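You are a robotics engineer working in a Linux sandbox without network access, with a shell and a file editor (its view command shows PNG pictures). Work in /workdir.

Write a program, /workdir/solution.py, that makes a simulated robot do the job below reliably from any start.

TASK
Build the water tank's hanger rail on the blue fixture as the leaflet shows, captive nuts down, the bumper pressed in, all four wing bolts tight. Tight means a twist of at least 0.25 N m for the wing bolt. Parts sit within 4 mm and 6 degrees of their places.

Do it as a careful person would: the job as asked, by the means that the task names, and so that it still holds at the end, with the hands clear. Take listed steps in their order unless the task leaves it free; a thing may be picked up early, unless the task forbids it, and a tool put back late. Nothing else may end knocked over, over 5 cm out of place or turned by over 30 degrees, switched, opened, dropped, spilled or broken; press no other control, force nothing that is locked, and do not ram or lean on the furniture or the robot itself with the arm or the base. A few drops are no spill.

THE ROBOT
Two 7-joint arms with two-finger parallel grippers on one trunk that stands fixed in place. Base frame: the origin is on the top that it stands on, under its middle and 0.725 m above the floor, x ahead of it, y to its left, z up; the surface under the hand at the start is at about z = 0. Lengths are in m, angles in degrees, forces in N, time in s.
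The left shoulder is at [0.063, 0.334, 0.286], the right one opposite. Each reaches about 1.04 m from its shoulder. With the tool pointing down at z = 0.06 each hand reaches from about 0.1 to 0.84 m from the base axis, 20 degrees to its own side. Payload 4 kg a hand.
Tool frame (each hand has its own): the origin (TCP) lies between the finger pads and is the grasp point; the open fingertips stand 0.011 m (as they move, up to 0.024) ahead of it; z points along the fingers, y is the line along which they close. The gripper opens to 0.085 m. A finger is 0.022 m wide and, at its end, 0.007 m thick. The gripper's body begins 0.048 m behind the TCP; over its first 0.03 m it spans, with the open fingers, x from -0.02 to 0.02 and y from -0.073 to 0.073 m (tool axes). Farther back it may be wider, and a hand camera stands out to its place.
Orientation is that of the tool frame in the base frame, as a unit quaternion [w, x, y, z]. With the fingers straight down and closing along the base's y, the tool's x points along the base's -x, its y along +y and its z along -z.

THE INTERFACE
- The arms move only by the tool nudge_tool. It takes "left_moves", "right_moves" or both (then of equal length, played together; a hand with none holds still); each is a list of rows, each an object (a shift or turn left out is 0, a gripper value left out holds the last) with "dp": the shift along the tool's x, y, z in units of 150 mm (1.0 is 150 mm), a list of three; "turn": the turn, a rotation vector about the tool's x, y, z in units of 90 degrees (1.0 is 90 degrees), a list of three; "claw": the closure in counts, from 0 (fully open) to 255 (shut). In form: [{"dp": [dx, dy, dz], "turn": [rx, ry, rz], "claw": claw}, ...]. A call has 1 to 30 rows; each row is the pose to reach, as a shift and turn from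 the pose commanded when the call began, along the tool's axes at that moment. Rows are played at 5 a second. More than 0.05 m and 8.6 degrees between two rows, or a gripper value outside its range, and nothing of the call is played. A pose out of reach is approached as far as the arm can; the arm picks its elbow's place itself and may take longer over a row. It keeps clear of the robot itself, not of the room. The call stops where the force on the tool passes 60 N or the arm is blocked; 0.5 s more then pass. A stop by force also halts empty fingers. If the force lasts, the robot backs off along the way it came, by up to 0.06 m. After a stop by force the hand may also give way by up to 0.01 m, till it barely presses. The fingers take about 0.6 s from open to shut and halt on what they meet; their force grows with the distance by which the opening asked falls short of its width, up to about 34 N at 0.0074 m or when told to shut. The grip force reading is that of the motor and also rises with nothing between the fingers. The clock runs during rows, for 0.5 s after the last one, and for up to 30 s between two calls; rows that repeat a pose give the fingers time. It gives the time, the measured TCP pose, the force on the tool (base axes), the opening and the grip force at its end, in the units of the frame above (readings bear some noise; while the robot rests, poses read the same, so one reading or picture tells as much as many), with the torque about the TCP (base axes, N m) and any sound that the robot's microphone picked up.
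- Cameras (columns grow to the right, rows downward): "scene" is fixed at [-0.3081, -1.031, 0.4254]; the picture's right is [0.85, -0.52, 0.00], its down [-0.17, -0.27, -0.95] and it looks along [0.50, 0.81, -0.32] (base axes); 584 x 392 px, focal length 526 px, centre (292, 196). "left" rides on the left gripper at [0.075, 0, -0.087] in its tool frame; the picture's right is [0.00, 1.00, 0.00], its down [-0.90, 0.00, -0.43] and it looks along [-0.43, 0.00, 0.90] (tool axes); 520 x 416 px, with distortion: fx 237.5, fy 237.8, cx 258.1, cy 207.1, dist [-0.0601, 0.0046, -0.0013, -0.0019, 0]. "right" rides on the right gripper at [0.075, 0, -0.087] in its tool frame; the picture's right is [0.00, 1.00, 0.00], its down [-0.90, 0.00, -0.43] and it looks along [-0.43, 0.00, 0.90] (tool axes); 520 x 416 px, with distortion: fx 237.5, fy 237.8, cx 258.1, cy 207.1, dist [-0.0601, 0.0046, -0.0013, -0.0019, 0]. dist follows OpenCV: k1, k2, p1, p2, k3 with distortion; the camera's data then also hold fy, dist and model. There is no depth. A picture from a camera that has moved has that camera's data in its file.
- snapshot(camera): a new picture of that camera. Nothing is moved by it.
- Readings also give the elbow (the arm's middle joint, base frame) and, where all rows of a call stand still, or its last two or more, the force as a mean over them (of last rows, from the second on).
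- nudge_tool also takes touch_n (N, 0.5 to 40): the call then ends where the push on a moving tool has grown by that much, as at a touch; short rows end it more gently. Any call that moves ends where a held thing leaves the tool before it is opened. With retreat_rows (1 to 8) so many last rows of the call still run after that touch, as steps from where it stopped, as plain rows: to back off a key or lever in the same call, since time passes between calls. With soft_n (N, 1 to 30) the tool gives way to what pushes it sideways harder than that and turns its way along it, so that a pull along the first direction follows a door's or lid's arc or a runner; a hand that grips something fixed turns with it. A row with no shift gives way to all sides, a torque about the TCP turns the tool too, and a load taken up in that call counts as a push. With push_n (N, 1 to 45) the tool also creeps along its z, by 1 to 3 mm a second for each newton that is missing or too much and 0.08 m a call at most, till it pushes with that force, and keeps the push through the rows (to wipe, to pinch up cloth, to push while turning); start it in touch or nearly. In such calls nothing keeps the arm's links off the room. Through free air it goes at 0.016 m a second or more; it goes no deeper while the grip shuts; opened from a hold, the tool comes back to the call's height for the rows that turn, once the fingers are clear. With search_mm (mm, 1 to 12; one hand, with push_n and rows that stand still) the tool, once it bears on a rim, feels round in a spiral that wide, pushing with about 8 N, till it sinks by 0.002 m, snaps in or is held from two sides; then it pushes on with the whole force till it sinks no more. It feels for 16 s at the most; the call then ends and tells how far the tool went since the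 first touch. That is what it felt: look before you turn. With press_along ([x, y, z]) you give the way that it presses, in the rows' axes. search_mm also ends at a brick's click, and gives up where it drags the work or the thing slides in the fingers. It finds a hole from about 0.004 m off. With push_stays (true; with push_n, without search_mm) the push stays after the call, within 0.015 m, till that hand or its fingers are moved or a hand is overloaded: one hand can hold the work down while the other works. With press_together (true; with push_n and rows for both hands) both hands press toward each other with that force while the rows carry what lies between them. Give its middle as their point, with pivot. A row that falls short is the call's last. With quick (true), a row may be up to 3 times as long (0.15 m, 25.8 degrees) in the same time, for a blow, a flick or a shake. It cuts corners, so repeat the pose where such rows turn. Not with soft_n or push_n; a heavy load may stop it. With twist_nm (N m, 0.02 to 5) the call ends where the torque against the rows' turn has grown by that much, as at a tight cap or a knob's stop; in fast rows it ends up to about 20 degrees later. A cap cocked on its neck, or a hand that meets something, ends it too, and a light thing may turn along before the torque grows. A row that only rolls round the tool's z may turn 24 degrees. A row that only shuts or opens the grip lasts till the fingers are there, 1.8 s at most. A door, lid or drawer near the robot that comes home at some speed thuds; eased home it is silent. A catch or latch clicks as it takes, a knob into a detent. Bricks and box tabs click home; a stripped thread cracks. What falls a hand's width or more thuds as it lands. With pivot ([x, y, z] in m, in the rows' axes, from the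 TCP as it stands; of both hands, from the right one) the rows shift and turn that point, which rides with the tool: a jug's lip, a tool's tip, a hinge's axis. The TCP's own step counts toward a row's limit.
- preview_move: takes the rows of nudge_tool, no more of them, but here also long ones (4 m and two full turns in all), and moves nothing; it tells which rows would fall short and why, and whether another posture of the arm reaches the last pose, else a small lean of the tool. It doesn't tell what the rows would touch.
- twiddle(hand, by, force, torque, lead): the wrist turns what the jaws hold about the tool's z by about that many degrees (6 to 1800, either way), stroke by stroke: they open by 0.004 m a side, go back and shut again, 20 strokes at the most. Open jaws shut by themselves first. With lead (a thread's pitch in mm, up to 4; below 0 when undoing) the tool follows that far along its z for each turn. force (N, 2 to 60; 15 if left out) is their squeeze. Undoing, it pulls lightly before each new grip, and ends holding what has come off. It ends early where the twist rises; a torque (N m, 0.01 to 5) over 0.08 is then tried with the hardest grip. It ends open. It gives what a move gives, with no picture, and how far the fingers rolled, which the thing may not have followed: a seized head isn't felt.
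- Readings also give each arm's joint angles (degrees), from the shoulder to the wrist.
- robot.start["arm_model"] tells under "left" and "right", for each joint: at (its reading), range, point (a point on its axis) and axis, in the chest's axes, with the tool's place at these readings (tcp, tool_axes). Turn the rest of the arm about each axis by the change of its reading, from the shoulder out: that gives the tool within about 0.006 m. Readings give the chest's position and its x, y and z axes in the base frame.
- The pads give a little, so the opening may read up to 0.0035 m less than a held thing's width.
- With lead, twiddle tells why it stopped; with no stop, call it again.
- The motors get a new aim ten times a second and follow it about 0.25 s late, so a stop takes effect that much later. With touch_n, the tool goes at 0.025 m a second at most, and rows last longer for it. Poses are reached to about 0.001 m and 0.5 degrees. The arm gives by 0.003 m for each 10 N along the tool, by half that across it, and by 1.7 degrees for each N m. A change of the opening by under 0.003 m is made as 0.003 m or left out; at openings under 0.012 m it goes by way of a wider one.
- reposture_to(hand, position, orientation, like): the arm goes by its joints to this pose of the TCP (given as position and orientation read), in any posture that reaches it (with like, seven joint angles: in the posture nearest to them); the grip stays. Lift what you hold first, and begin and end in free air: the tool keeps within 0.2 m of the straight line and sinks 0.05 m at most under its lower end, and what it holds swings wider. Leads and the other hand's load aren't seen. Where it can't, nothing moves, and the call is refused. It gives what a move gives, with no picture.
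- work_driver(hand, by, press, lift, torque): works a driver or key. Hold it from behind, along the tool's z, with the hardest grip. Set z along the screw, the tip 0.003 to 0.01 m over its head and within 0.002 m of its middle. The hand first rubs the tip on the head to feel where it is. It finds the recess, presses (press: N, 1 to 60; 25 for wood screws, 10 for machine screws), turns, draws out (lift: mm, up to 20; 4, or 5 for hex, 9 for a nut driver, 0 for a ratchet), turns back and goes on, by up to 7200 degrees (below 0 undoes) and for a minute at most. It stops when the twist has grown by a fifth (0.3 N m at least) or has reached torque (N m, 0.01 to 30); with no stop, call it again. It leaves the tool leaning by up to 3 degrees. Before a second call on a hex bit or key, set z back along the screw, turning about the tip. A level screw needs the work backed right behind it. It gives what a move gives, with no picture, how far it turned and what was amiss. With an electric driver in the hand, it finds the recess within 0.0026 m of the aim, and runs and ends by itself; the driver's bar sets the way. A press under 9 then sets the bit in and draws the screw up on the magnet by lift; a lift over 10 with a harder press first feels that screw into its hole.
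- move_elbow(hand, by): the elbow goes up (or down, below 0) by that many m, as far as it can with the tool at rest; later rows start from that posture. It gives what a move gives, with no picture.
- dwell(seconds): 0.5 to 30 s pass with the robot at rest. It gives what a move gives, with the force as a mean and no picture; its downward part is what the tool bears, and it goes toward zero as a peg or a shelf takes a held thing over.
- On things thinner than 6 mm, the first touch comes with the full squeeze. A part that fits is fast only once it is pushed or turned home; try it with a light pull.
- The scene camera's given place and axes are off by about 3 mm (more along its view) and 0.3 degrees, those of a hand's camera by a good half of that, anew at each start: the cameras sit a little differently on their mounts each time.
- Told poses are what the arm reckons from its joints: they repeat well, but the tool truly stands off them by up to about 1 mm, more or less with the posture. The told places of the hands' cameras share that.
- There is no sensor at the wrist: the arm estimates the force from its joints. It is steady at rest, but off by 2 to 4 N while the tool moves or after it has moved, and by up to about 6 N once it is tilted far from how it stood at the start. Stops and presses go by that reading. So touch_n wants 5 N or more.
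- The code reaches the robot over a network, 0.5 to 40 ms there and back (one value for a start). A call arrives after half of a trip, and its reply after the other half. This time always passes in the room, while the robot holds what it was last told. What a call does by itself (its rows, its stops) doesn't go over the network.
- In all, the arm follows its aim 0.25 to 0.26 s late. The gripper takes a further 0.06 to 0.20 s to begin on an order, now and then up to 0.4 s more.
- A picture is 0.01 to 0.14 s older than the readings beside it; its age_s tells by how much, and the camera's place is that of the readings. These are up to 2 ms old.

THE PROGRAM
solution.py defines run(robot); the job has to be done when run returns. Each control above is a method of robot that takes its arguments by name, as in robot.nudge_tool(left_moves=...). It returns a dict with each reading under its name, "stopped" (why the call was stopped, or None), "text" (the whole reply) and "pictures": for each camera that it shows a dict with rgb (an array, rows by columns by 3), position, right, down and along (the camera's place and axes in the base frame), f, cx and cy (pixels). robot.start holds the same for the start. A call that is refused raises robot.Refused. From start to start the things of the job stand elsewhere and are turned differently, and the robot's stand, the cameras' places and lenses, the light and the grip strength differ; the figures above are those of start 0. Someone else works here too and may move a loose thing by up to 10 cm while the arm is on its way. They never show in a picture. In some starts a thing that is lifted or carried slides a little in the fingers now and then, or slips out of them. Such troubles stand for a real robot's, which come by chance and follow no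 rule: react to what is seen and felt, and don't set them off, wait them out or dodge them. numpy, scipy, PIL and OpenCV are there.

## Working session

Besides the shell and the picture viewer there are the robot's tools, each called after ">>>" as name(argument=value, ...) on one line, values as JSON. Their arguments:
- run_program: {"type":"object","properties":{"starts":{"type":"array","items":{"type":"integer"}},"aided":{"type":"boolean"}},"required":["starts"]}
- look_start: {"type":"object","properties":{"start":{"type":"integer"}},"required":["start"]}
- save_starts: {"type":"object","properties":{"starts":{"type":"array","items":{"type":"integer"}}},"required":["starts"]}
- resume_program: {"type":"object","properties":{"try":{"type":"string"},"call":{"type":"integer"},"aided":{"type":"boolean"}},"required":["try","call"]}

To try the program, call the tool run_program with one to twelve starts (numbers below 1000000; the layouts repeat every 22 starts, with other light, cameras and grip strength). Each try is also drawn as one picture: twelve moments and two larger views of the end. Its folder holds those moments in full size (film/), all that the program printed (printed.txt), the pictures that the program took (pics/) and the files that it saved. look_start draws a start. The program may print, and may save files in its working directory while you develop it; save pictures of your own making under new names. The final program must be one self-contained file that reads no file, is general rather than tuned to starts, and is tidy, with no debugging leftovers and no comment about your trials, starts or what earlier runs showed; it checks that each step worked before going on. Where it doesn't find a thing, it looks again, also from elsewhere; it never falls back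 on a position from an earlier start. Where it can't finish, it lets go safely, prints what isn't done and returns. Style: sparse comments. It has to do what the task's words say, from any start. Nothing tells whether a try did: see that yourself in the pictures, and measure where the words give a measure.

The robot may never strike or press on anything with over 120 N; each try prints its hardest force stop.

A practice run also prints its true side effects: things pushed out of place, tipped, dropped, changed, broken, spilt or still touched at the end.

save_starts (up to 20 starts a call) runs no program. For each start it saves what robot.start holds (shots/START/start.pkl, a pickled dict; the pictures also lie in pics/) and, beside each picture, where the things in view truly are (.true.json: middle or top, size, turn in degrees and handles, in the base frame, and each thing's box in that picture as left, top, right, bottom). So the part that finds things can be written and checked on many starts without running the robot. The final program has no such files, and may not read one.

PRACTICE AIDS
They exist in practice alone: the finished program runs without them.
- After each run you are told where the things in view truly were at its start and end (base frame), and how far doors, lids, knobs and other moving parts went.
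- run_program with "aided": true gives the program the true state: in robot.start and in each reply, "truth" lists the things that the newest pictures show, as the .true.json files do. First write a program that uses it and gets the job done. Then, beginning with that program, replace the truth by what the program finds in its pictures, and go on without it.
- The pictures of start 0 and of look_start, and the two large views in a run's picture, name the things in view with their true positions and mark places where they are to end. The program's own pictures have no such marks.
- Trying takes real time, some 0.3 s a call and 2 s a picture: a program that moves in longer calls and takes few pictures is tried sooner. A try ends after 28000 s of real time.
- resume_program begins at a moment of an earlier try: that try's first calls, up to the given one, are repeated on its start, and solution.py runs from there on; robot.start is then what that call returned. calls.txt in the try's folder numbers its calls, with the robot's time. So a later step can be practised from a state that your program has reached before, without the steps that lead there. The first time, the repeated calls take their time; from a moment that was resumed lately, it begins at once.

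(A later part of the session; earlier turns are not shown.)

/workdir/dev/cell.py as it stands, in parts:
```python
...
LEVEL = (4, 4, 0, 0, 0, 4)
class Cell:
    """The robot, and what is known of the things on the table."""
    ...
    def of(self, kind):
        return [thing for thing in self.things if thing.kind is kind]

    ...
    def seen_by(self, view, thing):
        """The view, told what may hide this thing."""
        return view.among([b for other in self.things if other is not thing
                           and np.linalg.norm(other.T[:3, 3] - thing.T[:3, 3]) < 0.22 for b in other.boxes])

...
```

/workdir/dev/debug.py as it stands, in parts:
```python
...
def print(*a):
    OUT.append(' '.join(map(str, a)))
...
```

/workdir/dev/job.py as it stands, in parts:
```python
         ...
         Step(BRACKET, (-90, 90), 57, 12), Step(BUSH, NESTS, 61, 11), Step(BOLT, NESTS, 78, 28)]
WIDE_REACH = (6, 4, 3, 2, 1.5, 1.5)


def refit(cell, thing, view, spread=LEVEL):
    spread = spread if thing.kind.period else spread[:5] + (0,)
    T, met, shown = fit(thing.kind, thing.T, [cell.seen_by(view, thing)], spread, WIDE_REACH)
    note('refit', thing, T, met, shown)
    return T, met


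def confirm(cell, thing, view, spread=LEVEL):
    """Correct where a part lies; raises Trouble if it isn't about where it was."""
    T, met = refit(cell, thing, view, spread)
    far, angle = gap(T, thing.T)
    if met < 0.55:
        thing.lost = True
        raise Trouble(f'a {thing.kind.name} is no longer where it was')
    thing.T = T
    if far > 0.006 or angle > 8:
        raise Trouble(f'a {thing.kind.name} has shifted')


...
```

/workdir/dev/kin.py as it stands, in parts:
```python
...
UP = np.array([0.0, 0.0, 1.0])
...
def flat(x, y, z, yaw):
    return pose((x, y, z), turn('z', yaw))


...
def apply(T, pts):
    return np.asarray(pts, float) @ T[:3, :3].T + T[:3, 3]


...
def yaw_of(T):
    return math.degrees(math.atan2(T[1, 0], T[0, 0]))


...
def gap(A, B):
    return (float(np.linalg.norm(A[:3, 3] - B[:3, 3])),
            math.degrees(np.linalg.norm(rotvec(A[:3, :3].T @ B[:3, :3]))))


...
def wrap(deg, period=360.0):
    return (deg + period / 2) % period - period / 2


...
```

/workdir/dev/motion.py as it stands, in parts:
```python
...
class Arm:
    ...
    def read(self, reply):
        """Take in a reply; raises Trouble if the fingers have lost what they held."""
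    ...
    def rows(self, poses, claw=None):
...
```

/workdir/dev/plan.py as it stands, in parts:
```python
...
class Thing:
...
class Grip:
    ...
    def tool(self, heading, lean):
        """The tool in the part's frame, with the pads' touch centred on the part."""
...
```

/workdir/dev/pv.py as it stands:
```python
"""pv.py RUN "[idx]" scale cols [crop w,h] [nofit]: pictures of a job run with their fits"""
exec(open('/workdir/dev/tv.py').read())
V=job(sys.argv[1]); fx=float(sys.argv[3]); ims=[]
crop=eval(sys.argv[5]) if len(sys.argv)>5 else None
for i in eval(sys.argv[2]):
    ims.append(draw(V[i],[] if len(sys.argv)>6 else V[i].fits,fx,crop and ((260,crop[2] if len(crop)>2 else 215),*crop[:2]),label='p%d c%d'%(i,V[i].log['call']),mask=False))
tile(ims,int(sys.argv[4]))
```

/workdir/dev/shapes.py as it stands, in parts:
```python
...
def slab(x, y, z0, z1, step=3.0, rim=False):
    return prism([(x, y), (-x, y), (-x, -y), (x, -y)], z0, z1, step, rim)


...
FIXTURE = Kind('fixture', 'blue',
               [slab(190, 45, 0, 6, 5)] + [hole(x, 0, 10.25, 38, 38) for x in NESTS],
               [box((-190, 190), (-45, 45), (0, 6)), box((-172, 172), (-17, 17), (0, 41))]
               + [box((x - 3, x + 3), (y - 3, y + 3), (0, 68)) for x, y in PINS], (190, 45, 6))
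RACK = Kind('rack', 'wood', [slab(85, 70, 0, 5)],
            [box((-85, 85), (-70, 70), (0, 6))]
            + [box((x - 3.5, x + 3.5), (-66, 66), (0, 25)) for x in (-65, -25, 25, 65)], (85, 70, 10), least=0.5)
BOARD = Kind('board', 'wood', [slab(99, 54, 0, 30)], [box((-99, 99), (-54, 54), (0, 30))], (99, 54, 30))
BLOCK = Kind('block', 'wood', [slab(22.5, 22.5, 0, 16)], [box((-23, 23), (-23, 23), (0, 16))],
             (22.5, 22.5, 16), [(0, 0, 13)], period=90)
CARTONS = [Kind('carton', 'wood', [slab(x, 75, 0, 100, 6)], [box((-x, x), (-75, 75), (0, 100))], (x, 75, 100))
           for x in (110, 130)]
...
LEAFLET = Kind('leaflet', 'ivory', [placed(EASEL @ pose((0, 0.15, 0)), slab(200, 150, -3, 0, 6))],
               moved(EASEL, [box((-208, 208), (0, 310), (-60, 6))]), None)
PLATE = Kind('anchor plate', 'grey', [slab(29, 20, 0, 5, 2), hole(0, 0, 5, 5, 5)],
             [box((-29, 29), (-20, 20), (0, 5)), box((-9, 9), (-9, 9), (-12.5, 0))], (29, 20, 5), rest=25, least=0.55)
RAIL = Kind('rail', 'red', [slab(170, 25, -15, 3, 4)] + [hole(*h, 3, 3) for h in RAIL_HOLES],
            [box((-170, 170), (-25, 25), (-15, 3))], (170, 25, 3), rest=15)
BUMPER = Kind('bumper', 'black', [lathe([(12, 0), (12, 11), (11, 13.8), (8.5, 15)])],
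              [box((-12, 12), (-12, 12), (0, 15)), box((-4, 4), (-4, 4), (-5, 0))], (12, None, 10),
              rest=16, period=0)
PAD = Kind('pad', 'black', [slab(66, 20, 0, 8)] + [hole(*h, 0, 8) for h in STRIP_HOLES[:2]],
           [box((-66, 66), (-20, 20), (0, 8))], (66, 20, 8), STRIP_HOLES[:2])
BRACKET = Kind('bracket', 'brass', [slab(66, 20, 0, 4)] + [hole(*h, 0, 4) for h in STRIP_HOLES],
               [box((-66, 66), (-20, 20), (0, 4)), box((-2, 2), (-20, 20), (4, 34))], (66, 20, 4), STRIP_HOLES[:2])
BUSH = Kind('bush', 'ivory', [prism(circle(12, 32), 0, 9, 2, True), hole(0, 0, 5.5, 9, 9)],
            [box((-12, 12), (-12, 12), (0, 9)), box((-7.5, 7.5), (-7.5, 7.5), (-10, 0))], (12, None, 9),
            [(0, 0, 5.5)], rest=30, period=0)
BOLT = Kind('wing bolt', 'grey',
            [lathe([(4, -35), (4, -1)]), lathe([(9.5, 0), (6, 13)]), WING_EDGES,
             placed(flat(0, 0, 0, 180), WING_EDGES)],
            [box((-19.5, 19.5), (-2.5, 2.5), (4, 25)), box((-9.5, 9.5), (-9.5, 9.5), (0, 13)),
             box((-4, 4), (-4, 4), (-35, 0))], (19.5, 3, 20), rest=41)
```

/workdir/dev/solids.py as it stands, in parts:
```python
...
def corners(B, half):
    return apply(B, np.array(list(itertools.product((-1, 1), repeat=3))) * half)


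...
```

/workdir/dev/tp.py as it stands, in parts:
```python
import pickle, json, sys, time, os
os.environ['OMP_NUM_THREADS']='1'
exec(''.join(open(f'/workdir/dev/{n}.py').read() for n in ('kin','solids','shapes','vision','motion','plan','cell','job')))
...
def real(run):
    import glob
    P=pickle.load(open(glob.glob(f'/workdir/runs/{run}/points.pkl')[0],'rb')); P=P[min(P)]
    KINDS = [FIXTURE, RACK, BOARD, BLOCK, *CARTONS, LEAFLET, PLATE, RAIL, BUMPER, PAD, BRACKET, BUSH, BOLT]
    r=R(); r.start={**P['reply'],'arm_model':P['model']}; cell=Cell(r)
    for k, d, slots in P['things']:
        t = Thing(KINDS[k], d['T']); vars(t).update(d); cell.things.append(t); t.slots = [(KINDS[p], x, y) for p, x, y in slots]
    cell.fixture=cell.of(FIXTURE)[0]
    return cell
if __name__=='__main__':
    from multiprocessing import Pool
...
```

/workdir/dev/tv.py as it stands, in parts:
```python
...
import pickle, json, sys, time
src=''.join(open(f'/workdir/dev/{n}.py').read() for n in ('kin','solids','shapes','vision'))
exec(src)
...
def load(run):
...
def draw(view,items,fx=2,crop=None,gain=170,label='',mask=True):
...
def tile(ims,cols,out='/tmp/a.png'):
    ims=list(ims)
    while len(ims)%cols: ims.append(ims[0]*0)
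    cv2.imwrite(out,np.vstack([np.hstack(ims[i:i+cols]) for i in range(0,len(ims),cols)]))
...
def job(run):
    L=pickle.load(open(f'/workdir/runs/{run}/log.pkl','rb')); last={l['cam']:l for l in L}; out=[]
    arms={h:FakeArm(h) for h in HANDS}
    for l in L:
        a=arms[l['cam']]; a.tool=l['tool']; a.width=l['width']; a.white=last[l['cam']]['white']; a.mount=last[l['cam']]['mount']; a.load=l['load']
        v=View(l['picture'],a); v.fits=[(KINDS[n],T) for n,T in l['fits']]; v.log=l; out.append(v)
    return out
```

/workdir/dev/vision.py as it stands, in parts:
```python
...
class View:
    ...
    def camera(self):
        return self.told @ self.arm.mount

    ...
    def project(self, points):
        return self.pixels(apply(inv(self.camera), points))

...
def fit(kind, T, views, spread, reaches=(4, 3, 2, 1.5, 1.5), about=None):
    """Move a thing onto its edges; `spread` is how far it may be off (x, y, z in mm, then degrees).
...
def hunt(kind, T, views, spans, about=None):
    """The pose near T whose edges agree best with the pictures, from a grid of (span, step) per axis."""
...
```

```bash
cd /workdir; grep -nE "touch (3|4|5|32|33|34|39) " -B3 runs/024_start1/out.txt | cut -c1-210; grep -n "STOP" runs/024_start1/out.txt | grep -v "as much as was asked" | cut -c1-300
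```

```text
10-* touch 2 (210.7 170.4 87.1|44.9 t179.9) []
11-  c354 t653 nudge r  p[210.3, 169.9, 94.7] f[0.0, 2.0, -2.0] m[-0.2, -0.07, 0.07] w23.9 g39  
12-  c355 t655 nudge r {'touch_n': 8} p[209.5, 170.2, 87.1] f[-0.0, 1.0, 1.0] m[-0.13, -0.23, 0.1] w23.9 g39 STOP stopped in row 7 (right hand): the force on the tool changed by as much as was asked 
13:* touch 3 (209.6 170.2 87.1|44.9 t179.9) []
14-  c358 t657 nudge r  p[210.2, 169.1, 94.8] f[-0.0, 1.0, -0.0] m[-0.18, -0.13, -0.08] w23.9 g39  
15-  c359 t659 nudge r {'touch_n': 8} p[210.2, 172.5, 90.2] f[1.0, 0.0, 2.0] m[-0.03, 0.08, 0.02] w23.9 g39 STOP stopped in row 7 (right hand): the force on the tool changed by as much as was asked 
16:* touch 4 (210.6 170.6 87.4|44.9 t179.9) [(('bush', -1), (210, 170, 65, 3)), (('bush', 1), (208, 259, 64, 15)), (('bush', 3), (212, 349, 61, 0))]
17-  c362 t661 nudge r  p[210.0, 169.0, 93.8] f[-0.0, 0.0, -2.0] m[-0.07, -0.14, 0.09] w23.9 g38  
18-  c363 t662 nudge r {'touch_n': 8} p[210.7, 171.0, 84.9] f[-1.0, -0.0, 5.0] m[-0.13, -0.11, 0.07] w23.9 g39  
19:* touch 5 (210.7 171.0 84.9|44.9 t180.0) [(('bush', -1), (210, 170, 63, 3))]
--
98-* touch 31 (210.0 169.9 85.1|44.7 t179.9) []
99-  c470 t757 nudge r  p[209.8, 169.3, 92.0] f[-1.0, 2.0, -2.0] m[-0.22, -0.32, -0.07] w22.3 g38  
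100-  c471 t758 nudge r {'touch_n': 8} p[211.0, 169.7, 84.8] f[-1.0, 1.0, 3.0] m[-0.35, -0.06, 0.19] w22.3 g39  
101:* touch 32 (211.0 169.7 84.8|45.2 t179.9) []
102-  c474 t760 nudge r  p[209.6, 169.7, 93.0] f[0.0, 1.0, -2.0] m[-0.19, 0.03, -0.07] w22.3 g38  
103-  c475 t762 nudge r {'touch_n': 8} p[210.7, 169.6, 85.1] f[-1.0, 1.0, 5.0] m[-0.27, -0.08, 0.16] w22.3 g39  
104:* touch 33 (211.0 169.3 85.4|44.7 t179.8) [(('plate', 3), (209, 349, 37, 0)), (('bush', -1), (212, 170, 71, 23))]
105-  c478 t764 nudge r  p[209.4, 169.4, 93.3] f[0.0, 0.0, -1.0] m[0.03, -0.08, -0.05] w22.1 g39  
106-  c479 t766 nudge r {'touch_n': 8} p[209.4, 170.4, 84.9] f[-1.0, -0.0, 4.0] m[-0.17, -0.27, 0.0] w22.1 g39  
107:* touch 34 (209.4 170.4 84.9|45.2 t179.9) [(('bush', -1), (210, 171, 71, 23))]
--
119-* touch 38 (210.2 169.2 85.0|45.2 t180.0) []
120-  c498 t782 nudge r  p[209.6, 169.8, 93.3] f[0.0, 0.0, -1.0] m[0.07, -0.04, 0.06] w22.1 g39  
121-  c499 t784 nudge r {'touch_n': 8} p[210.8, 170.3, 85.0] f[-1.0, 1.0, 3.0] m[-0.33, -0.19, 0.05] w22.1 g39  
122:* touch 39 (210.8 170.3 85.0|45.2 t179.5) []
```

View /workdir/runs/024_start1/film.png

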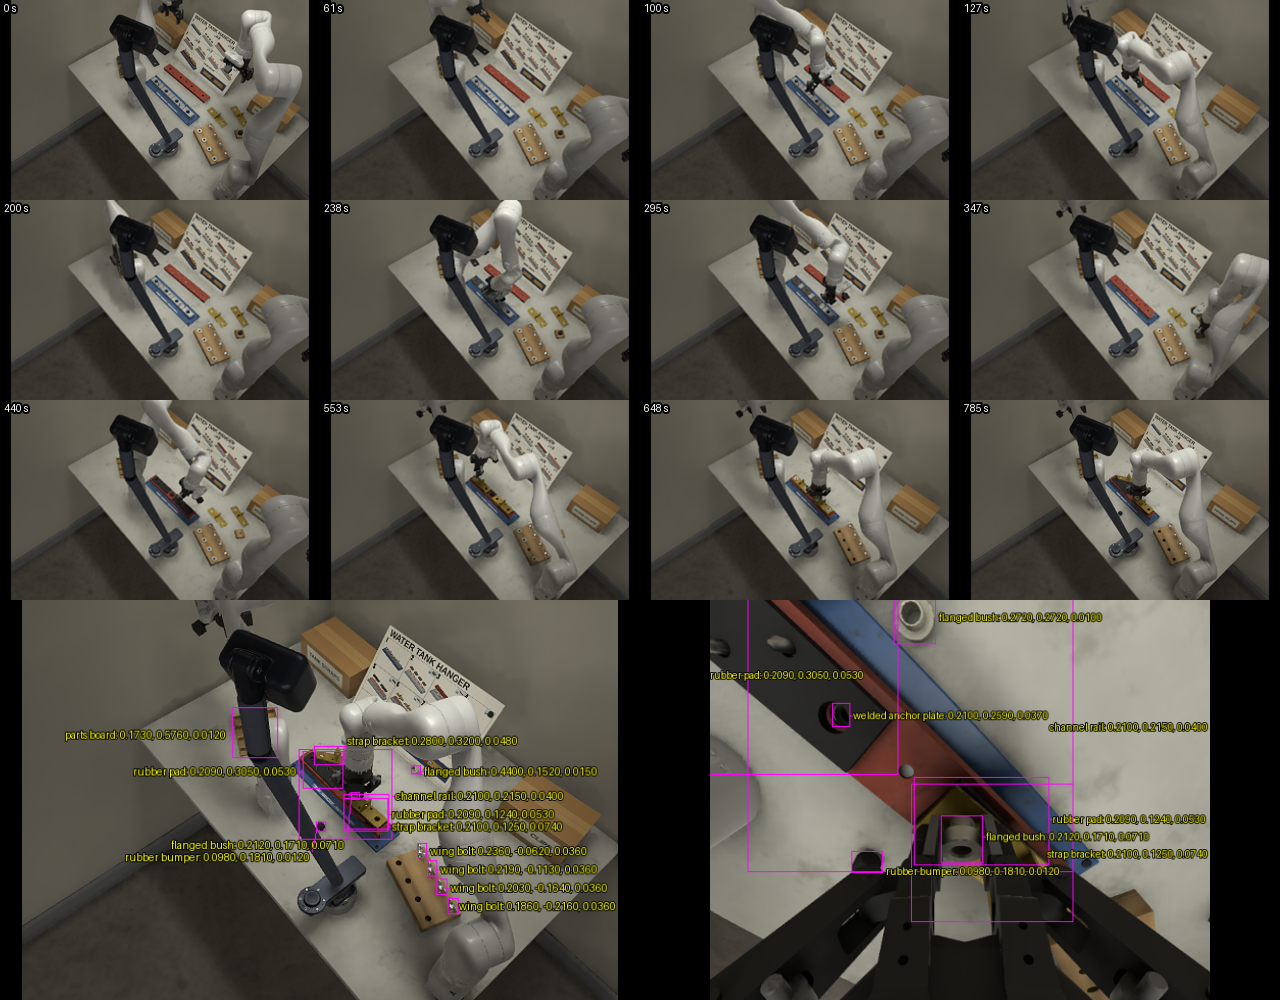

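```bash
cd /workdir; for s in 0 3 4 5; do echo == $s; grep -E "^\* .*(refit|held|short|searched|TROUBLE)" runs/019_start$s/out.txt | cut -c1-170 | head -22; done
```

```text
== 0
* [c53 p14] refit anchor plate (107.4 203.4 25.0|81.1 t0.0) d(1.0 0.0 0.0|0.0 0.0 0.1) met 1.00 n120 truth-est[-1.4 -0.4 -0.2 y-0]
* [c56 p15] refit anchor plate (107.7 203.4 25.0|80.9 t0.0) d(0.3 0.1 0.0|0.0 0.0 -0.3) met 0.95 n88 truth-est[-1.7 -0.4 -0.3 y0]
* [c58 p16] held anchor plate d(0.8 -0.9 0.6|-0.0 0.0 0.0) met 0.95 truth-est[0.2 -0.4 -0.2 y-0]
* [c63 p17] held anchor plate d(0.2 0.3 0.2|-0.2 0.0 -0.0) met 0.98 truth-est[-0.1 0.3 0.6 y0]
* [c65 p17] short 0.0084
* [c66 p17] searched -0.0003
* [c69 p18] refit anchor plate (209.9 -229.4 41.0|-90.0 t0.4) d(-0.4 0.1 0.0|-0.4 -0.1 -0.0) met 0.97 n120 truth-est[-0.9 0.4 -0.3 y0]
* [c74 p19] refit anchor plate (93.2 114.6 25.0|80.9 t0.0) d(0.7 0.2 0.0|0.0 0.0 -0.2) met 0.93 n120 truth-est[-1.2 -0.6 -0.2 y0]
* [c77 p20] refit anchor plate (93.0 114.1 25.0|81.0 t0.0) d(-0.2 -0.5 0.0|0.0 0.0 0.1) met 0.88 n87 truth-est[-1.0 -0.1 -0.3 y-0]
* [c79 p21] held anchor plate d(0.1 -0.3 0.5|0.3 -0.0 0.0) met 0.97 truth-est[-0.5 -1.0 -0.3 y0]
* [c84 p22] held anchor plate d(0.2 -1.0 0.2|-1.4 -0.0 -0.0) met 0.84 truth-est[-0.3 -1.4 0.5 y-0]
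* [c86 p22] short -0.0001
* [c89 p23] refit anchor plate (211.3 -140.3 40.8|89.7 t1.4) d(0.9 -0.8 -0.2|-1.4 0.1 -0.2) met 0.97 n117 truth-est[-0.3 0.4 -0.1 y0]
* [c94 p24] refit anchor plate (171.9 101.9 25.0|81.0 t0.0) d(0.4 -0.1 0.0|0.0 0.0 -0.1) met 0.88 n120 truth-est[0.1 0.1 -0.2 y0]
* [c97 p25] refit anchor plate (172.1 101.8 25.0|80.9 t0.0) d(0.2 -0.2 0.0|0.0 0.0 -0.1) met 0.85 n84 truth-est[-0.1 0.2 -0.3 y0]
* [c99 p26] held anchor plate d(-0.0 -1.8 -0.4|3.2 -0.5 0.0) met 0.76 truth-est[-0.3 -0.7 -0.3 y0]
* [c104 p27] held anchor plate d(0.3 -0.5 0.1|-2.3 0.0 -0.0) met 0.86 truth-est[-0.7 0.0 0.4 y0]
* [c106 p27] short -0.0001
* [c109 p28] refit anchor plate (211.3 -49.9 41.1|89.9 t3.7) d(0.8 -0.4 0.1|-3.6 -0.2 -0.0) met 0.92 n104 truth-est[-0.3 0.2 -0.4 y0]
== 3
* [c53 p14] refit anchor plate (111.9 196.5 25.0|91.9 t0.0) d(-0.6 0.0 0.0|0.0 0.0 0.0) met 0.97 n120 truth-est[0.1 0.5 -0.2 y0]
* [c56 p15] refit anchor plate (111.8 196.8 25.0|91.8 t0.0) d(-0.1 0.3 0.0|0.0 0.0 -0.0) met 0.89 n91 truth-est[0.2 0.2 -0.3 y0]
* [c58 p16] held anchor plate d(-0.2 -0.4 0.4|0.4 0.0 0.0) met 1.00 truth-est[-0.3 0.2 -0.2 y0]
* [c64 p17] held anchor plate d(-0.1 1.3 0.3|-0.3 -0.0 0.0) met 1.00 truth-est[0.1 0.2 0.1 y-0]
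* [c66 p17] short -0.0001
* [c69 p18] refit anchor plate (209.8 -228.4 41.6|-89.5 t0.4) d(-0.3 1.4 0.6|-0.4 -0.0 0.4) met 1.00 n120 truth-est[0.2 -1.6 -0.8 y-0]
* [c74 p19] refit anchor plate (114.8 107.9 25.0|92.1 t0.0) d(-0.6 1.4 0.0|0.0 0.0 0.3) met 0.98 n120 truth-est[0.2 -0.9 -0.2 y-0]
* [c77 p20] refit anchor plate (114.7 107.6 25.0|91.7 t0.0) d(-0.1 -0.4 0.0|0.0 0.0 -0.4) met 0.87 n88 truth-est[0.3 -0.6 -0.3 y0]
* [c79 p21] held anchor plate d(-0.3 0.4 0.5|-0.2 -0.0 0.0) met 0.99 truth-est[0.3 -0.6 -0.2 y-0]
* [c84 p22] held anchor plate d(-0.0 0.2 0.2|-1.4 -0.0 -0.0) met 0.84 truth-est[0.1 -0.8 0.3 y-0]
* [c86 p22] short 0.0001
* [c89 p23] refit anchor plate (209.9 -139.5 41.5|89.7 t0.8) d(0.0 0.3 0.5|-0.8 -0.0 -0.5) met 0.98 n118 truth-est[0.1 -1.4 -0.7 y0]
* [c94 p24] refit anchor plate (194.7 110.1 25.0|91.8 t0.0) d(-0.6 0.9 0.0|0.0 0.0 -0.0) met 0.96 n120 truth-est[0.3 -1.1 -0.2 y0]
* [c97 p25] refit anchor plate (195.0 110.1 25.0|92.2 t0.0) d(0.2 0.0 0.0|0.0 0.0 0.4) met 0.87 n84 truth-est[0.0 -1.1 -0.3 y-0]
* [c99 p26] held anchor plate d(0.3 -2.3 -1.2|2.2 0.1 -0.0) met 0.77 truth-est[-0.0 -1.1 -0.3 y0]
* [c104 p27] held anchor plate d(-0.3 0.2 0.6|-0.7 0.0 0.0) met 0.93 truth-est[-0.4 -0.8 0.3 y0]
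* [c106 p27] short 0.0001
* [c109 p28] refit anchor plate (210.1 -49.6 41.7|89.8 t3.1) d(0.4 0.2 0.7|-3.1 -0.0 -0.3) met 0.84 n120 truth-est[-0.1 -0.2 -1.0 y0]
== 4
* [c51 p14] refit anchor plate (130.2 495.1 25.0|81.3 t0.0) d(0.1 0.3 0.0|0.0 0.0 0.2) met 0.97 n120 truth-est[-1.2 -0.1 -0.2 y-0]
* [c54 p15] refit anchor plate (130.2 493.3 25.0|80.9 t0.0) d(0.1 -1.8 0.0|0.0 0.0 -0.3) met 0.79 n110 truth-est[-1.2 1.7 -0.3 y0]
* [c56 p16] held anchor plate d(0.6 0.6 0.5|-0.3 0.1 0.0) met 0.69 truth-est[-0.3 1.7 -0.2 y0]
* [c61 p17] held anchor plate d(0.7 0.3 0.8|-1.7 -0.0 -0.0) met 0.87 truth-est[0.1 2.0 -0.1 y-0]
* [c63 p17] short -0.0003
* [c66 p18] refit anchor plate (210.0 349.9 41.3|89.9 t1.1) d(0.8 0.2 0.3|1.1 0.3 -0.2) met 0.95 n120 truth-est[-1.0 0.1 -0.6 y0]
* [c73 p19] refit anchor plate (207.8 483.5 25.0|81.4 t0.0) d(-1.3 1.0 0.0|0.0 0.0 0.3) met 0.77 n100 truth-est[0.2 -0.5 -0.2 y-0]
* [c76 p20] refit anchor plate (208.1 483.2 25.0|80.9 t0.0) d(0.3 -0.3 0.0|0.0 0.0 -0.5) met 0.73 n83 truth-est[-0.1 -0.2 -0.3 y0]
* [c78 p21] held anchor plate d(-0.3 -1.0 -3.1|-0.6 0.1 0.0) met 0.79 truth-est[-0.3 -0.4 -0.3 y0]
* [c84 p22] held anchor plate d(-0.2 -0.4 0.6|-2.5 0.0 -0.0) met 0.92 truth-est[-0.0 -0.8 0.5 y0]
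* [c86 p22] short 0.0000
* [c89 p23] refit anchor plate (208.8 260.0 38.6|90.9 t1.0) d(-0.5 0.3 -2.4|1.0 0.2 0.9) met 0.95 n93 truth-est[1.3 -0.1 2.2 y-1]
* [c96 p24] refit anchor plate (143.7 581.2 25.0|81.5 t0.0) d(-0.2 -2.5 0.0|0.0 0.0 0.4) met 0.69 n120 truth-est[-0.7 2.8 -0.2 y-0]
* [c99 p25] refit anchor plate (143.5 579.7 25.0|80.9 t0.0) d(-0.2 -1.5 0.0|0.0 0.0 -0.6) met 0.72 n86 truth-est[-0.5 4.3 -0.3 y0]
* [c101 p26] held anchor plate d(0.4 -0.3 -1.8|0.9 -0.1 0.0) met 0.59 truth-est[0.5 4.3 -0.2 y-0]
* [c106 p27] held anchor plate d(-0.5 -0.9 -1.7|-3.6 -0.0 -0.0) met 0.64 truth-est[-0.0 -4.5 0.5 y-0]
* [c108 p27] short 0.0279
* [c109 p27] searched 0.0114
* [c111 p28] held anchor plate d(-0.2 1.2 -1.0|-4.1 0.0 -0.0) met 0.34 truth-est[0.5 -5.3 3.6 y0]
* [c113 p28] short 0.0127
* [c114 p28] searched 0.0054
* [c116 p29] held anchor plate d(-0.3 1.0 -0.5|-5.1 -0.0 -0.0) met 0.34 truth-est[0.0 -5.5 2.4 y-0]
== 5
* [c53 p14] refit anchor plate (220.2 177.6 25.0|94.5 t0.0) d(-0.2 0.6 0.0|0.0 0.0 0.0) met 0.91 n120 truth-est[-1.2 -0.6 -0.3 y0]
* [c56 p15] refit anchor plate (220.2 178.4 25.0|94.5 t0.0) d(-0.0 0.8 0.0|0.0 0.0 -0.0) met 0.92 n86 truth-est[-1.2 -1.4 -0.3 y1]
* [c58 p16] held anchor plate d(0.3 -1.0 1.2|-0.3 -0.0 -0.0) met 0.98 truth-est[-0.1 -1.5 -0.3 y1]
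* [c63 p17] held anchor plate d(0.3 -0.7 0.9|0.1 -0.0 0.0) met 0.99 truth-est[-1.0 -1.6 -0.2 y0]
* [c65 p17] short 0.0002
* [c68 p18] refit anchor plate (211.7 -230.4 42.4|90.1 t2.9) d(0.5 -0.7 1.4|2.9 0.3 0.3) met 0.95 n118 truth-est[-1.7 -0.7 -1.6 y-0]
* [c73 p19] refit anchor plate (140.3 171.3 25.0|94.5 t0.0) d(-0.4 0.5 0.0|0.0 0.0 0.0) met 0.98 n120 truth-est[-0.3 -0.3 -0.3 y0]
* [c76 p20] refit anchor plate (140.1 172.1 25.0|94.5 t0.0) d(-0.1 0.8 0.0|0.0 0.0 -0.0) met 0.89 n91 truth-est[-0.1 -1.1 -0.3 y0]
* [c78 p21] held anchor plate d(0.3 -1.4 1.2|-0.0 -0.0 0.0) met 1.00 truth-est[-0.1 -1.1 -0.3 y1]
* [c83 p22] held anchor plate d(0.4 -0.8 0.8|0.4 -0.0 -0.0) met 1.00 truth-est[-0.8 -1.3 -0.5 y0]
* [c85 p22] short 0.0000
* [c88 p23] refit anchor plate (211.9 -140.6 42.3|89.8 t0.4) d(0.4 -0.8 1.3|0.1 0.4 -0.1) met 0.98 n120 truth-est[-0.9 -0.4 -1.5 y0]
* [c95 p24] refit anchor plate (148.4 81.1 25.0|94.4 t0.0) d(0.6 0.1 0.0|0.0 0.0 -0.1) met 0.96 n120 truth-est[-1.4 -0.1 -0.3 y1]
* [c98 p25] refit anchor plate (148.5 79.3 25.0|94.3 t0.0) d(0.1 -1.8 0.0|0.0 0.0 -0.1) met 0.68 n81 truth-est[-1.5 1.7 -0.3 y1]
* [c100 p26] held anchor plate d(0.9 -0.0 -1.0|2.8 0.2 0.0) met 0.75 truth-est[-0.5 1.7 -0.3 y-0]
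* [c105 p27] held anchor plate d(1.3 1.4 -0.7|-0.2 0.0 -0.0) met 0.96 truth-est[0.2 1.9 -0.4 y0]
* [c107 p27] short 0.0087
* [c108 p27] searched -0.0001
* [c111 p28] refit anchor plate (210.7 -50.7 41.1|89.8 t2.3) d(-1.0 -0.9 0.1|-2.2 -0.7 -0.0) met 0.87 n119 truth-est[-1.7 0.8 -0.3 y0]
```

```bash
cd /workdir; python3 dev/pv.py 019_start4 "[24,25,26,27,15,16]" 3.5 3 "(150,130,225)"; cp /tmp/a.png /tmp/b.png;  python3 dev/pv.py 019_start1 "[90,91,92,93,95,96]" 3.5 3 "(150,130,225)"
```

```text
(no output)
```

View /tmp/b.png

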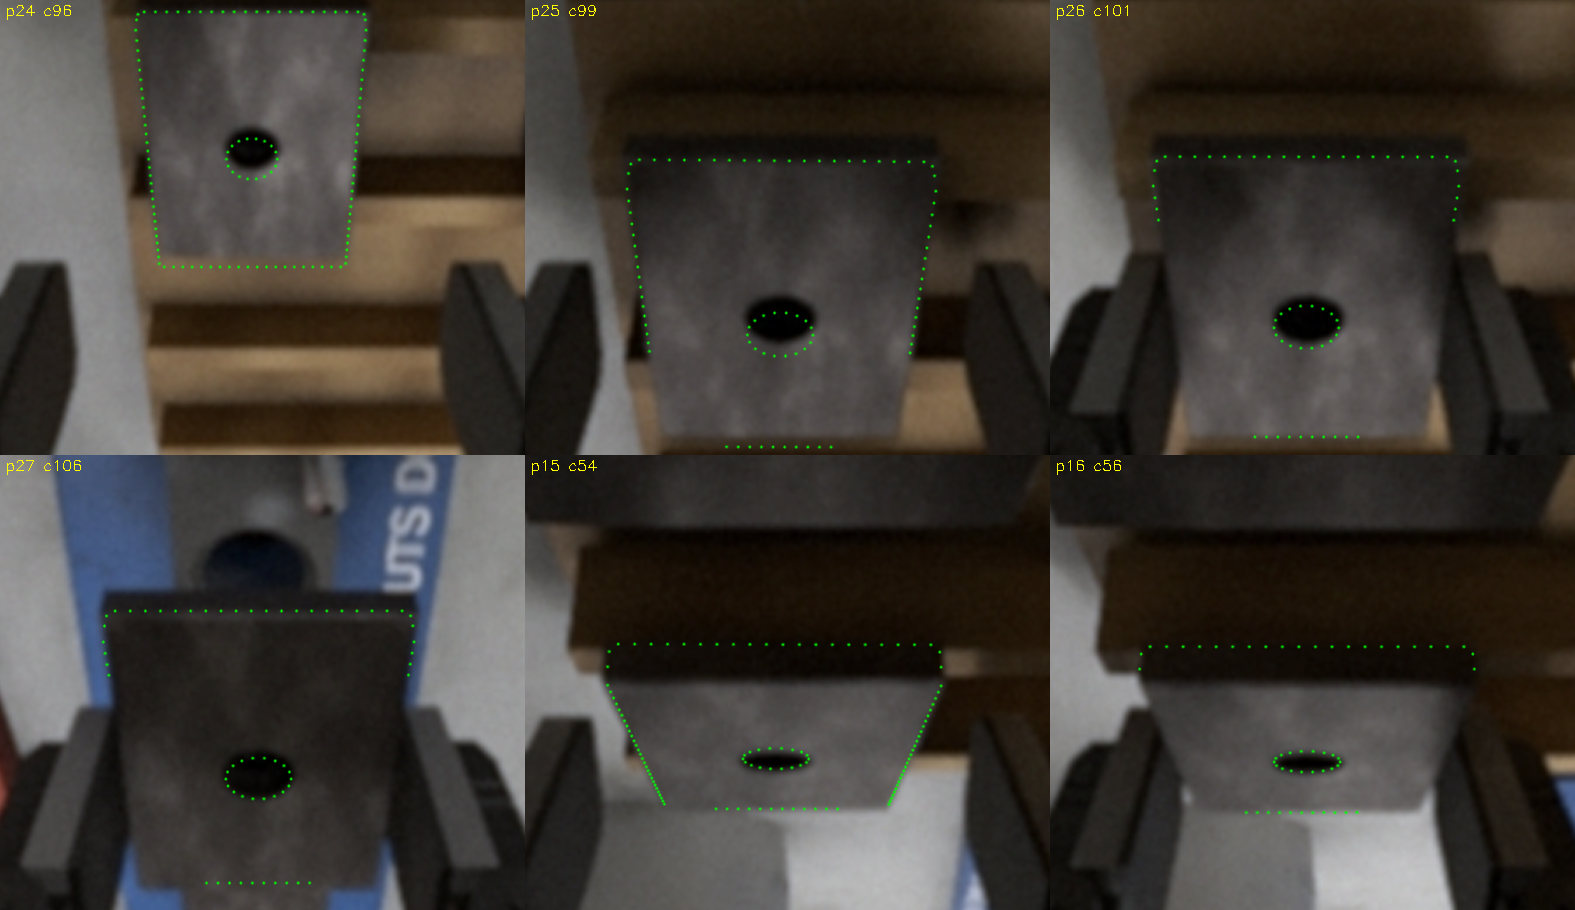

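View /tmp/a.png

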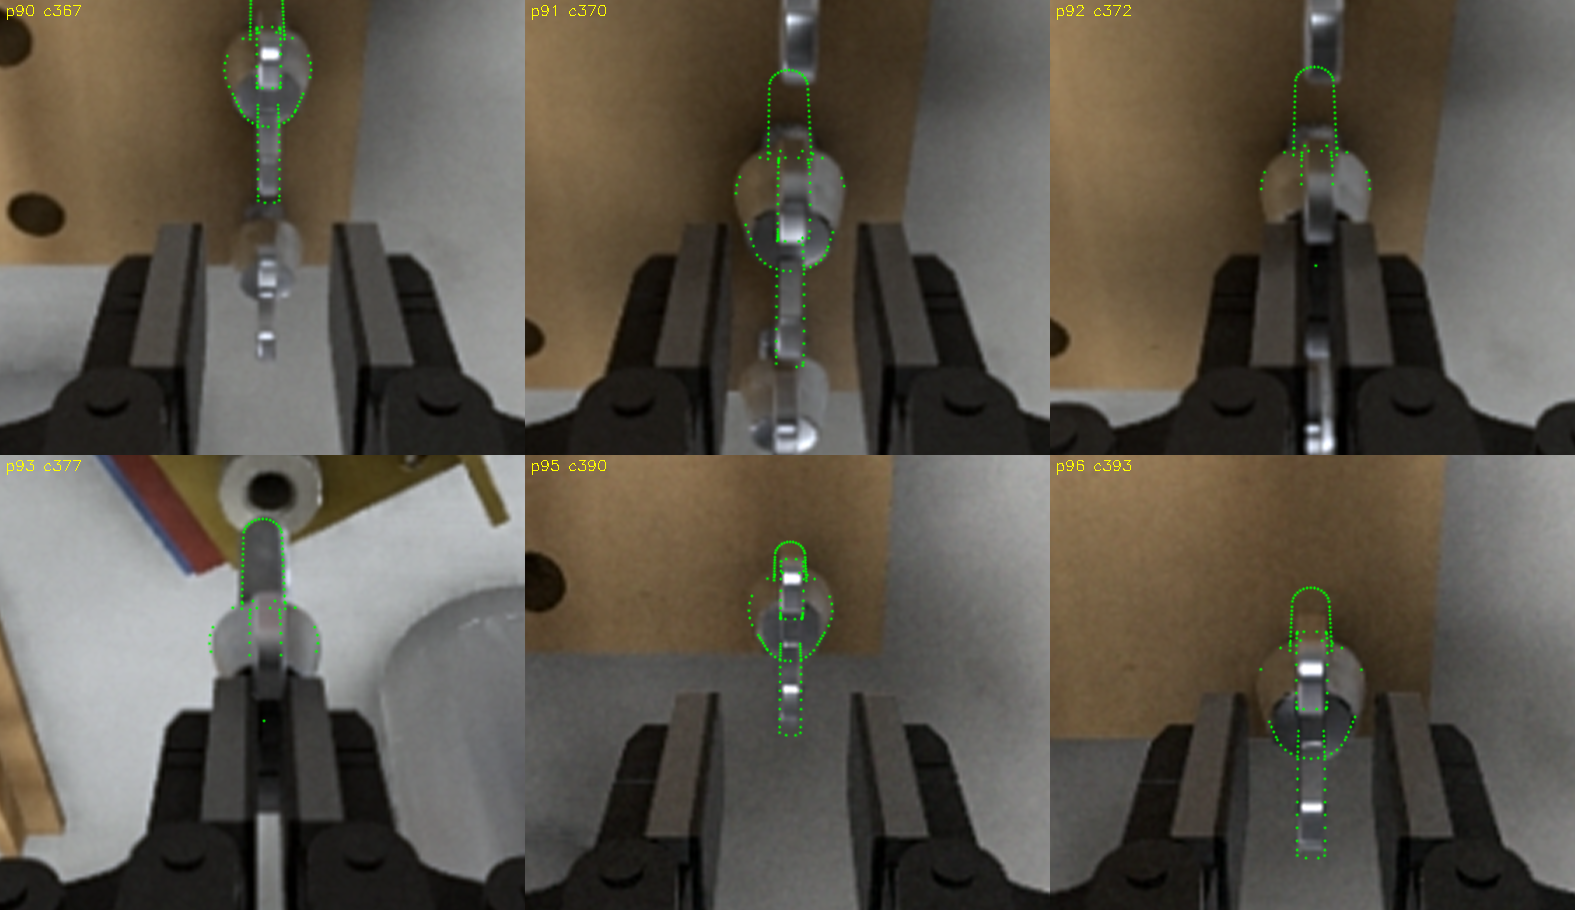

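```bash
cd /workdir; cat > dev/te.py <<'E'
"""offline evaluation of the fits on logged pictures"""
import os; os.environ['OMP_NUM_THREADS']='1'
exec(open('/workdir/dev/tv.py').read())
exec(''.join(open(f'/workdir/dev/{n}.py').read() for n in ('motion','plan','cell','job')))
import re
def note(*a): pass
KL = [FIXTURE, RACK, BOARD, BLOCK, *CARTONS, LEAFLET, PLATE, RAIL, BUMPER, PAD, BRACKET, BUSH, BOLT]
def true_pose(kind,T,truth):
    c=[t for t in truth or [] if kind.name in t['name']]
    if not c: return None
    mid=np.array([corners(B,h) for B,h in kind.boxes]).reshape(-1,3); mid=(mid.min(0)+mid.max(0))/2
    t=min(c,key=lambda t:np.linalg.norm(np.array(t['centre'])-apply(T,mid)))
    if np.linalg.norm(np.array(t['centre'])-apply(T,mid))>0.008 or t['tilt']>2: return None
    return flat(*(np.array(t['centre'])-mid),yaw_of(T)+(wrap(t['yaw']-yaw_of(T),180) if kind.period else 0))
def cases(runs):
    for run in runs:
        V=job(run); P=pickle.load(open(f'/workdir/runs/{run}/points.pkl','rb')); txt=open(f'/workdir/runs/{run}/out.txt').read()
        for i,v in enumerate(V):
            if not v.fits or not [c for c in P if c<v.log['call']]: continue
            kind,T=v.fits[-1]; W=true_pose(kind,T,v.log['truth'])
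            if W is None: continue
            cell=Cell.__new__(Cell); cell.things=[]
            for k,d,_ in P[max(c for c in P if c<v.log['call'])]['things']:
                t=Thing(KL[k],d['T']); vars(t).update(d); cell.things.append(t)
            held=bool(v.log['load']); low=abs(W[2,3]-kind.rest)<0.003
            what=('grip' if low else 'held') if held else ('put' if not low else 'near' if v.tool[2,3]-W[2,3]<0.05 else 'hover')
            same=cell.of(kind)
            me=min([t for t in same if not t.seated] or same,key=lambda t:gap(t.T,W)[0])
            if low or True: cell.things.remove(me)
            yield run,i,what,kind,W,v,cell
def along(v,W):
    d=W[:3,3]-v.camera[:3,3]; d[2]=0; d=v.tool[:3,0]*(1,1,0); d/=np.linalg.norm(d); return np.array([d,np.cross(UP,d),UP])
def report(rows):
    keys=sorted({r[0] for r in rows})
    for k in keys:
        a=np.array([r[1] for r in rows if r[0]==k]); worst=max((r for r in rows if r[0]==k),key=lambda r:np.hypot(*r[1][:2]))
        print('%-22s n%3d along %5.2f +-%.2f cross %5.2f +-%.2f z %5.2f +-%.2f max %.1f %s met min %.2f med %.2f'%(' '.join(k),len(a),a[:,0].mean(),a[:,0].std(),a[:,1].mean(),a[:,1].std(),a[:,2].mean(),a[:,2].std(),np.hypot(a[:,0],a[:,1]).max(),worst[2],a[:,3].min(),np.median(a[:,3])))
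if __name__=='__main__':
    rng=np.random.default_rng(0); rows=[]
    for run,i,what,kind,W,v,cell in cases(sys.argv[1:]):
        if what in('held','grip'): continue
        for k in range(4):
            t=Thing(kind,W@flat(*rng.normal(0,0.0015,2),0,rng.normal(0,1)))
            T,met=refit(cell,t,v)
            rows.append(((kind.name,what),[*(along(v,W)@(T-W)[:3,3]*1000),met],'%s:%d'%(run[2:3]+run[9:],i)))
    report(rows)
E
time python3 dev/te.py 019_start{0,1,2,3,4,5}
```

```text
anchor plate hover     n 80 along -0.25 +-0.89 cross  0.04 +-0.90 z  0.00 +-0.00 max 5.3 94:24 met min 0.37 med 0.96
anchor plate near      n 80 along -0.99 +-1.03 cross -0.25 +-0.93 z  0.00 +-0.00 max 4.0 90:20 met min 0.44 med 0.85
anchor plate put       n 76 along -0.51 +-0.83 cross -0.07 +-0.82 z  0.00 +-0.00 max 3.0 93:23 met min 0.36 med 0.91
bracket hover          n 20 along -0.12 +-0.33 cross -0.43 +-0.47 z  0.00 +-0.00 max 1.1 91:59 met min 0.96 med 0.99
bracket near           n 12 along -0.34 +-0.26 cross -0.56 +-0.40 z  0.00 +-0.00 max 1.0 91:66 met min 0.80 med 0.91
bracket put            n  8 along -0.10 +-1.06 cross -0.33 +-0.23 z  0.00 +-0.00 max 2.8 91:69 met min 0.41 med 0.93
bush hover             n 16 along -0.23 +-0.45 cross  0.20 +-0.22 z  0.00 +-0.00 max 1.0 91:80 met min 0.84 med 0.87
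bush near              n 16 along  0.01 +-0.30 cross -0.11 +-0.32 z  0.00 +-0.00 max 0.6 91:81 met min 0.68 med 0.77
bush put               n 16 along  0.20 +-0.73 cross -0.47 +-0.50 z  0.00 +-0.00 max 1.4 91:74 met min 0.82 med 0.91
pad hover              n 16 along -0.51 +-0.28 cross -0.02 +-0.67 z  0.00 +-0.00 max 1.2 92:47 met min 0.93 med 0.97
pad near               n 16 along -0.47 +-0.29 cross -0.16 +-0.62 z  0.00 +-0.00 max 1.1 92:48 met min 0.95 med 0.99
pad put                n 32 along -0.69 +-0.81 cross -0.01 +-1.10 z  0.00 +-0.00 max 3.3 92:58 met min 0.46 med 0.94
rail hover             n 16 along -0.61 +-0.57 cross  0.17 +-0.41 z  0.00 +-0.00 max 1.3 91:34 met min 0.75 med 0.84
rail near              n 12 along -0.49 +-1.81 cross  0.48 +-0.45 z  0.00 +-0.00 max 5.2 91:35 met min 0.43 med 0.77
rail put               n  8 along -0.89 +-0.09 cross -0.02 +-0.73 z  0.00 +-0.00 max 1.2 91:38 met min 0.82 med 0.84
wing bolt hover        n  8 along -2.79 +-0.14 cross  0.66 +-0.49 z  0.00 +-0.00 max 3.0 91:90 met min 0.67 med 0.74
wing bolt near         n  8 along -1.29 +-1.52 cross  0.07 +-1.01 z  0.00 +-0.00 max 3.0 91:91 met min 0.48 med 0.64
wing bolt put          n  4 along -2.01 +-0.03 cross -0.62 +-0.00 z  0.00 +-0.00 max 2.1 91:94 met min 0.72 med 0.76
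real	0m11.974s
user	0m10.455s
sys	0m1.434s
```

```bash
cd /workdir; python3 - <<'E'
import re
s=open('dev/job.py').read()
old=s[s.index('def refit('):s.index('def confirm(')]
new='''def refit(cell, thing, view, spread=LEVEL):
    """The pose near the known one that suits the picture best, and the share of its edges that are met."""
    kind, views = thing.kind, [cell.seen_by(view, thing)]
    spread = spread if kind.period else spread[:5] + (0,)
    grid = [(1.5 * spread[0], 0.7), (1.5 * spread[1], 0.7), (0, 0), (0, 0), (0, 0), (spread[5], 1)]
    fits = [fit(kind, thing.T, views, spread, WIDE_REACH), fit(kind, thing.T, views, spread, CLOSE_REACH),
            fit(kind, hunt(kind, thing.T, views, grid), views, spread, CLOSE_REACH)]
    T, met, shown = max(fits, key=lambda f: f[1] - 10 * gap(f[0], thing.T)[0])
    note('refit', thing, T, met, shown)
    return T, met


'''
s=s.replace(old,new).replace("WIDE_REACH = (6, 4, 3, 2, 1.5, 1.5)\n","WIDE_REACH, CLOSE_REACH = (6, 4, 3, 2, 1.5, 1.5), (2, 1.5, 1.5)\n")
open('dev/job.py','w').write(s)
s=open('dev/shapes.py').read()
s=s.replace("[slab(29, 20, 0, 5, 2), hole","[slab(29, 20, 0, 5, 2, True), hole")
open('dev/shapes.py','w').write(s)
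E
time python3 dev/te.py 019_start{0,1,2,3,4,5}
cat > /tmp/t3.py <<'E'
exec(open('/workdir/dev/te.py').read().split("if __name__")[0])
ims=[]
for run,i,what,kind,W,v,cell in cases(['019_start1']):
    if kind is BOLT or i==35:
        t=Thing(kind,W); c=v.project(W[:3,3]+0.008*UP)
        ims.append(draw(cell.seen_by(v,t),[(kind,W)],5 if kind is BOLT else 1.25,(c,80,100) if kind is BOLT else ((260,200),320,400),label='%d %s'%(i,what),mask=False))
tile(ims[:8],4)
E
python3 /tmp/t3.py
```

```text
anchor plate hover     n 80 along -0.12 +-0.63 cross -0.09 +-0.71 z  0.00 +-0.00 max 1.8 91:14 met min 0.71 med 0.96
anchor plate near      n 80 along -0.52 +-0.87 cross -0.14 +-0.78 z  0.00 +-0.00 max 3.1 94:15 met min 0.75 med 0.89
anchor plate put       n 76 along -0.20 +-0.72 cross -0.06 +-0.77 z  0.00 +-0.00 max 1.9 95:18 met min 0.78 med 0.91
bracket hover          n 20 along -0.12 +-0.33 cross -0.42 +-0.47 z  0.00 +-0.00 max 1.1 91:59 met min 0.96 med 0.99
bracket near           n 12 along -0.34 +-0.27 cross -0.48 +-0.48 z  0.00 +-0.00 max 1.0 91:66 met min 0.84 med 0.91
bracket put            n  8 along -0.46 +-0.21 cross -0.24 +-0.08 z  0.00 +-0.00 max 0.8 91:58 met min 0.90 med 0.93
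bush hover             n 16 along -0.22 +-0.45 cross  0.20 +-0.21 z  0.00 +-0.00 max 1.0 91:80 met min 0.84 med 0.89
bush near              n 16 along -0.02 +-0.29 cross -0.12 +-0.32 z  0.00 +-0.00 max 0.6 91:81 met min 0.68 med 0.79
bush put               n 16 along  0.20 +-0.73 cross -0.46 +-0.49 z  0.00 +-0.00 max 1.4 91:74 met min 0.84 med 0.91
pad hover              n 16 along -0.52 +-0.28 cross -0.02 +-0.67 z  0.00 +-0.00 max 1.1 92:47 met min 0.93 med 0.97
pad near               n 16 along -0.47 +-0.29 cross -0.16 +-0.62 z  0.00 +-0.00 max 1.1 92:48 met min 0.96 med 0.99
pad put                n 32 along -0.71 +-0.76 cross  0.25 +-0.77 z  0.00 +-0.00 max 1.8 92:59 met min 0.77 med 0.94
rail hover             n 16 along -0.41 +-0.64 cross  0.17 +-0.41 z  0.00 +-0.00 max 1.3 91:34 met min 0.76 med 0.85
rail near              n 12 along -0.95 +-0.76 cross  0.50 +-0.47 z  0.00 +-0.00 max 1.7 91:35 met min 0.49 med 0.77
rail put               n  8 along -0.86 +-0.06 cross -0.01 +-0.73 z  0.00 +-0.00 max 1.2 91:38 met min 0.82 med 0.85
wing bolt hover        n  8 along -2.32 +-0.63 cross  0.65 +-0.47 z  0.00 +-0.00 max 3.0 91:90 met min 0.71 med 0.76
wing bolt near         n  8 along -1.34 +-1.34 cross  0.31 +-0.61 z  0.00 +-0.00 max 3.0 91:91 met min 0.64 med 0.66
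wing bolt put          n  4 along -2.02 +-0.01 cross -0.62 +-0.00 z  0.00 +-0.00 max 2.1 91:94 met min 0.74 med 0.76
real	0m21.301s
user	0m19.935s
sys	0m1.678s
```

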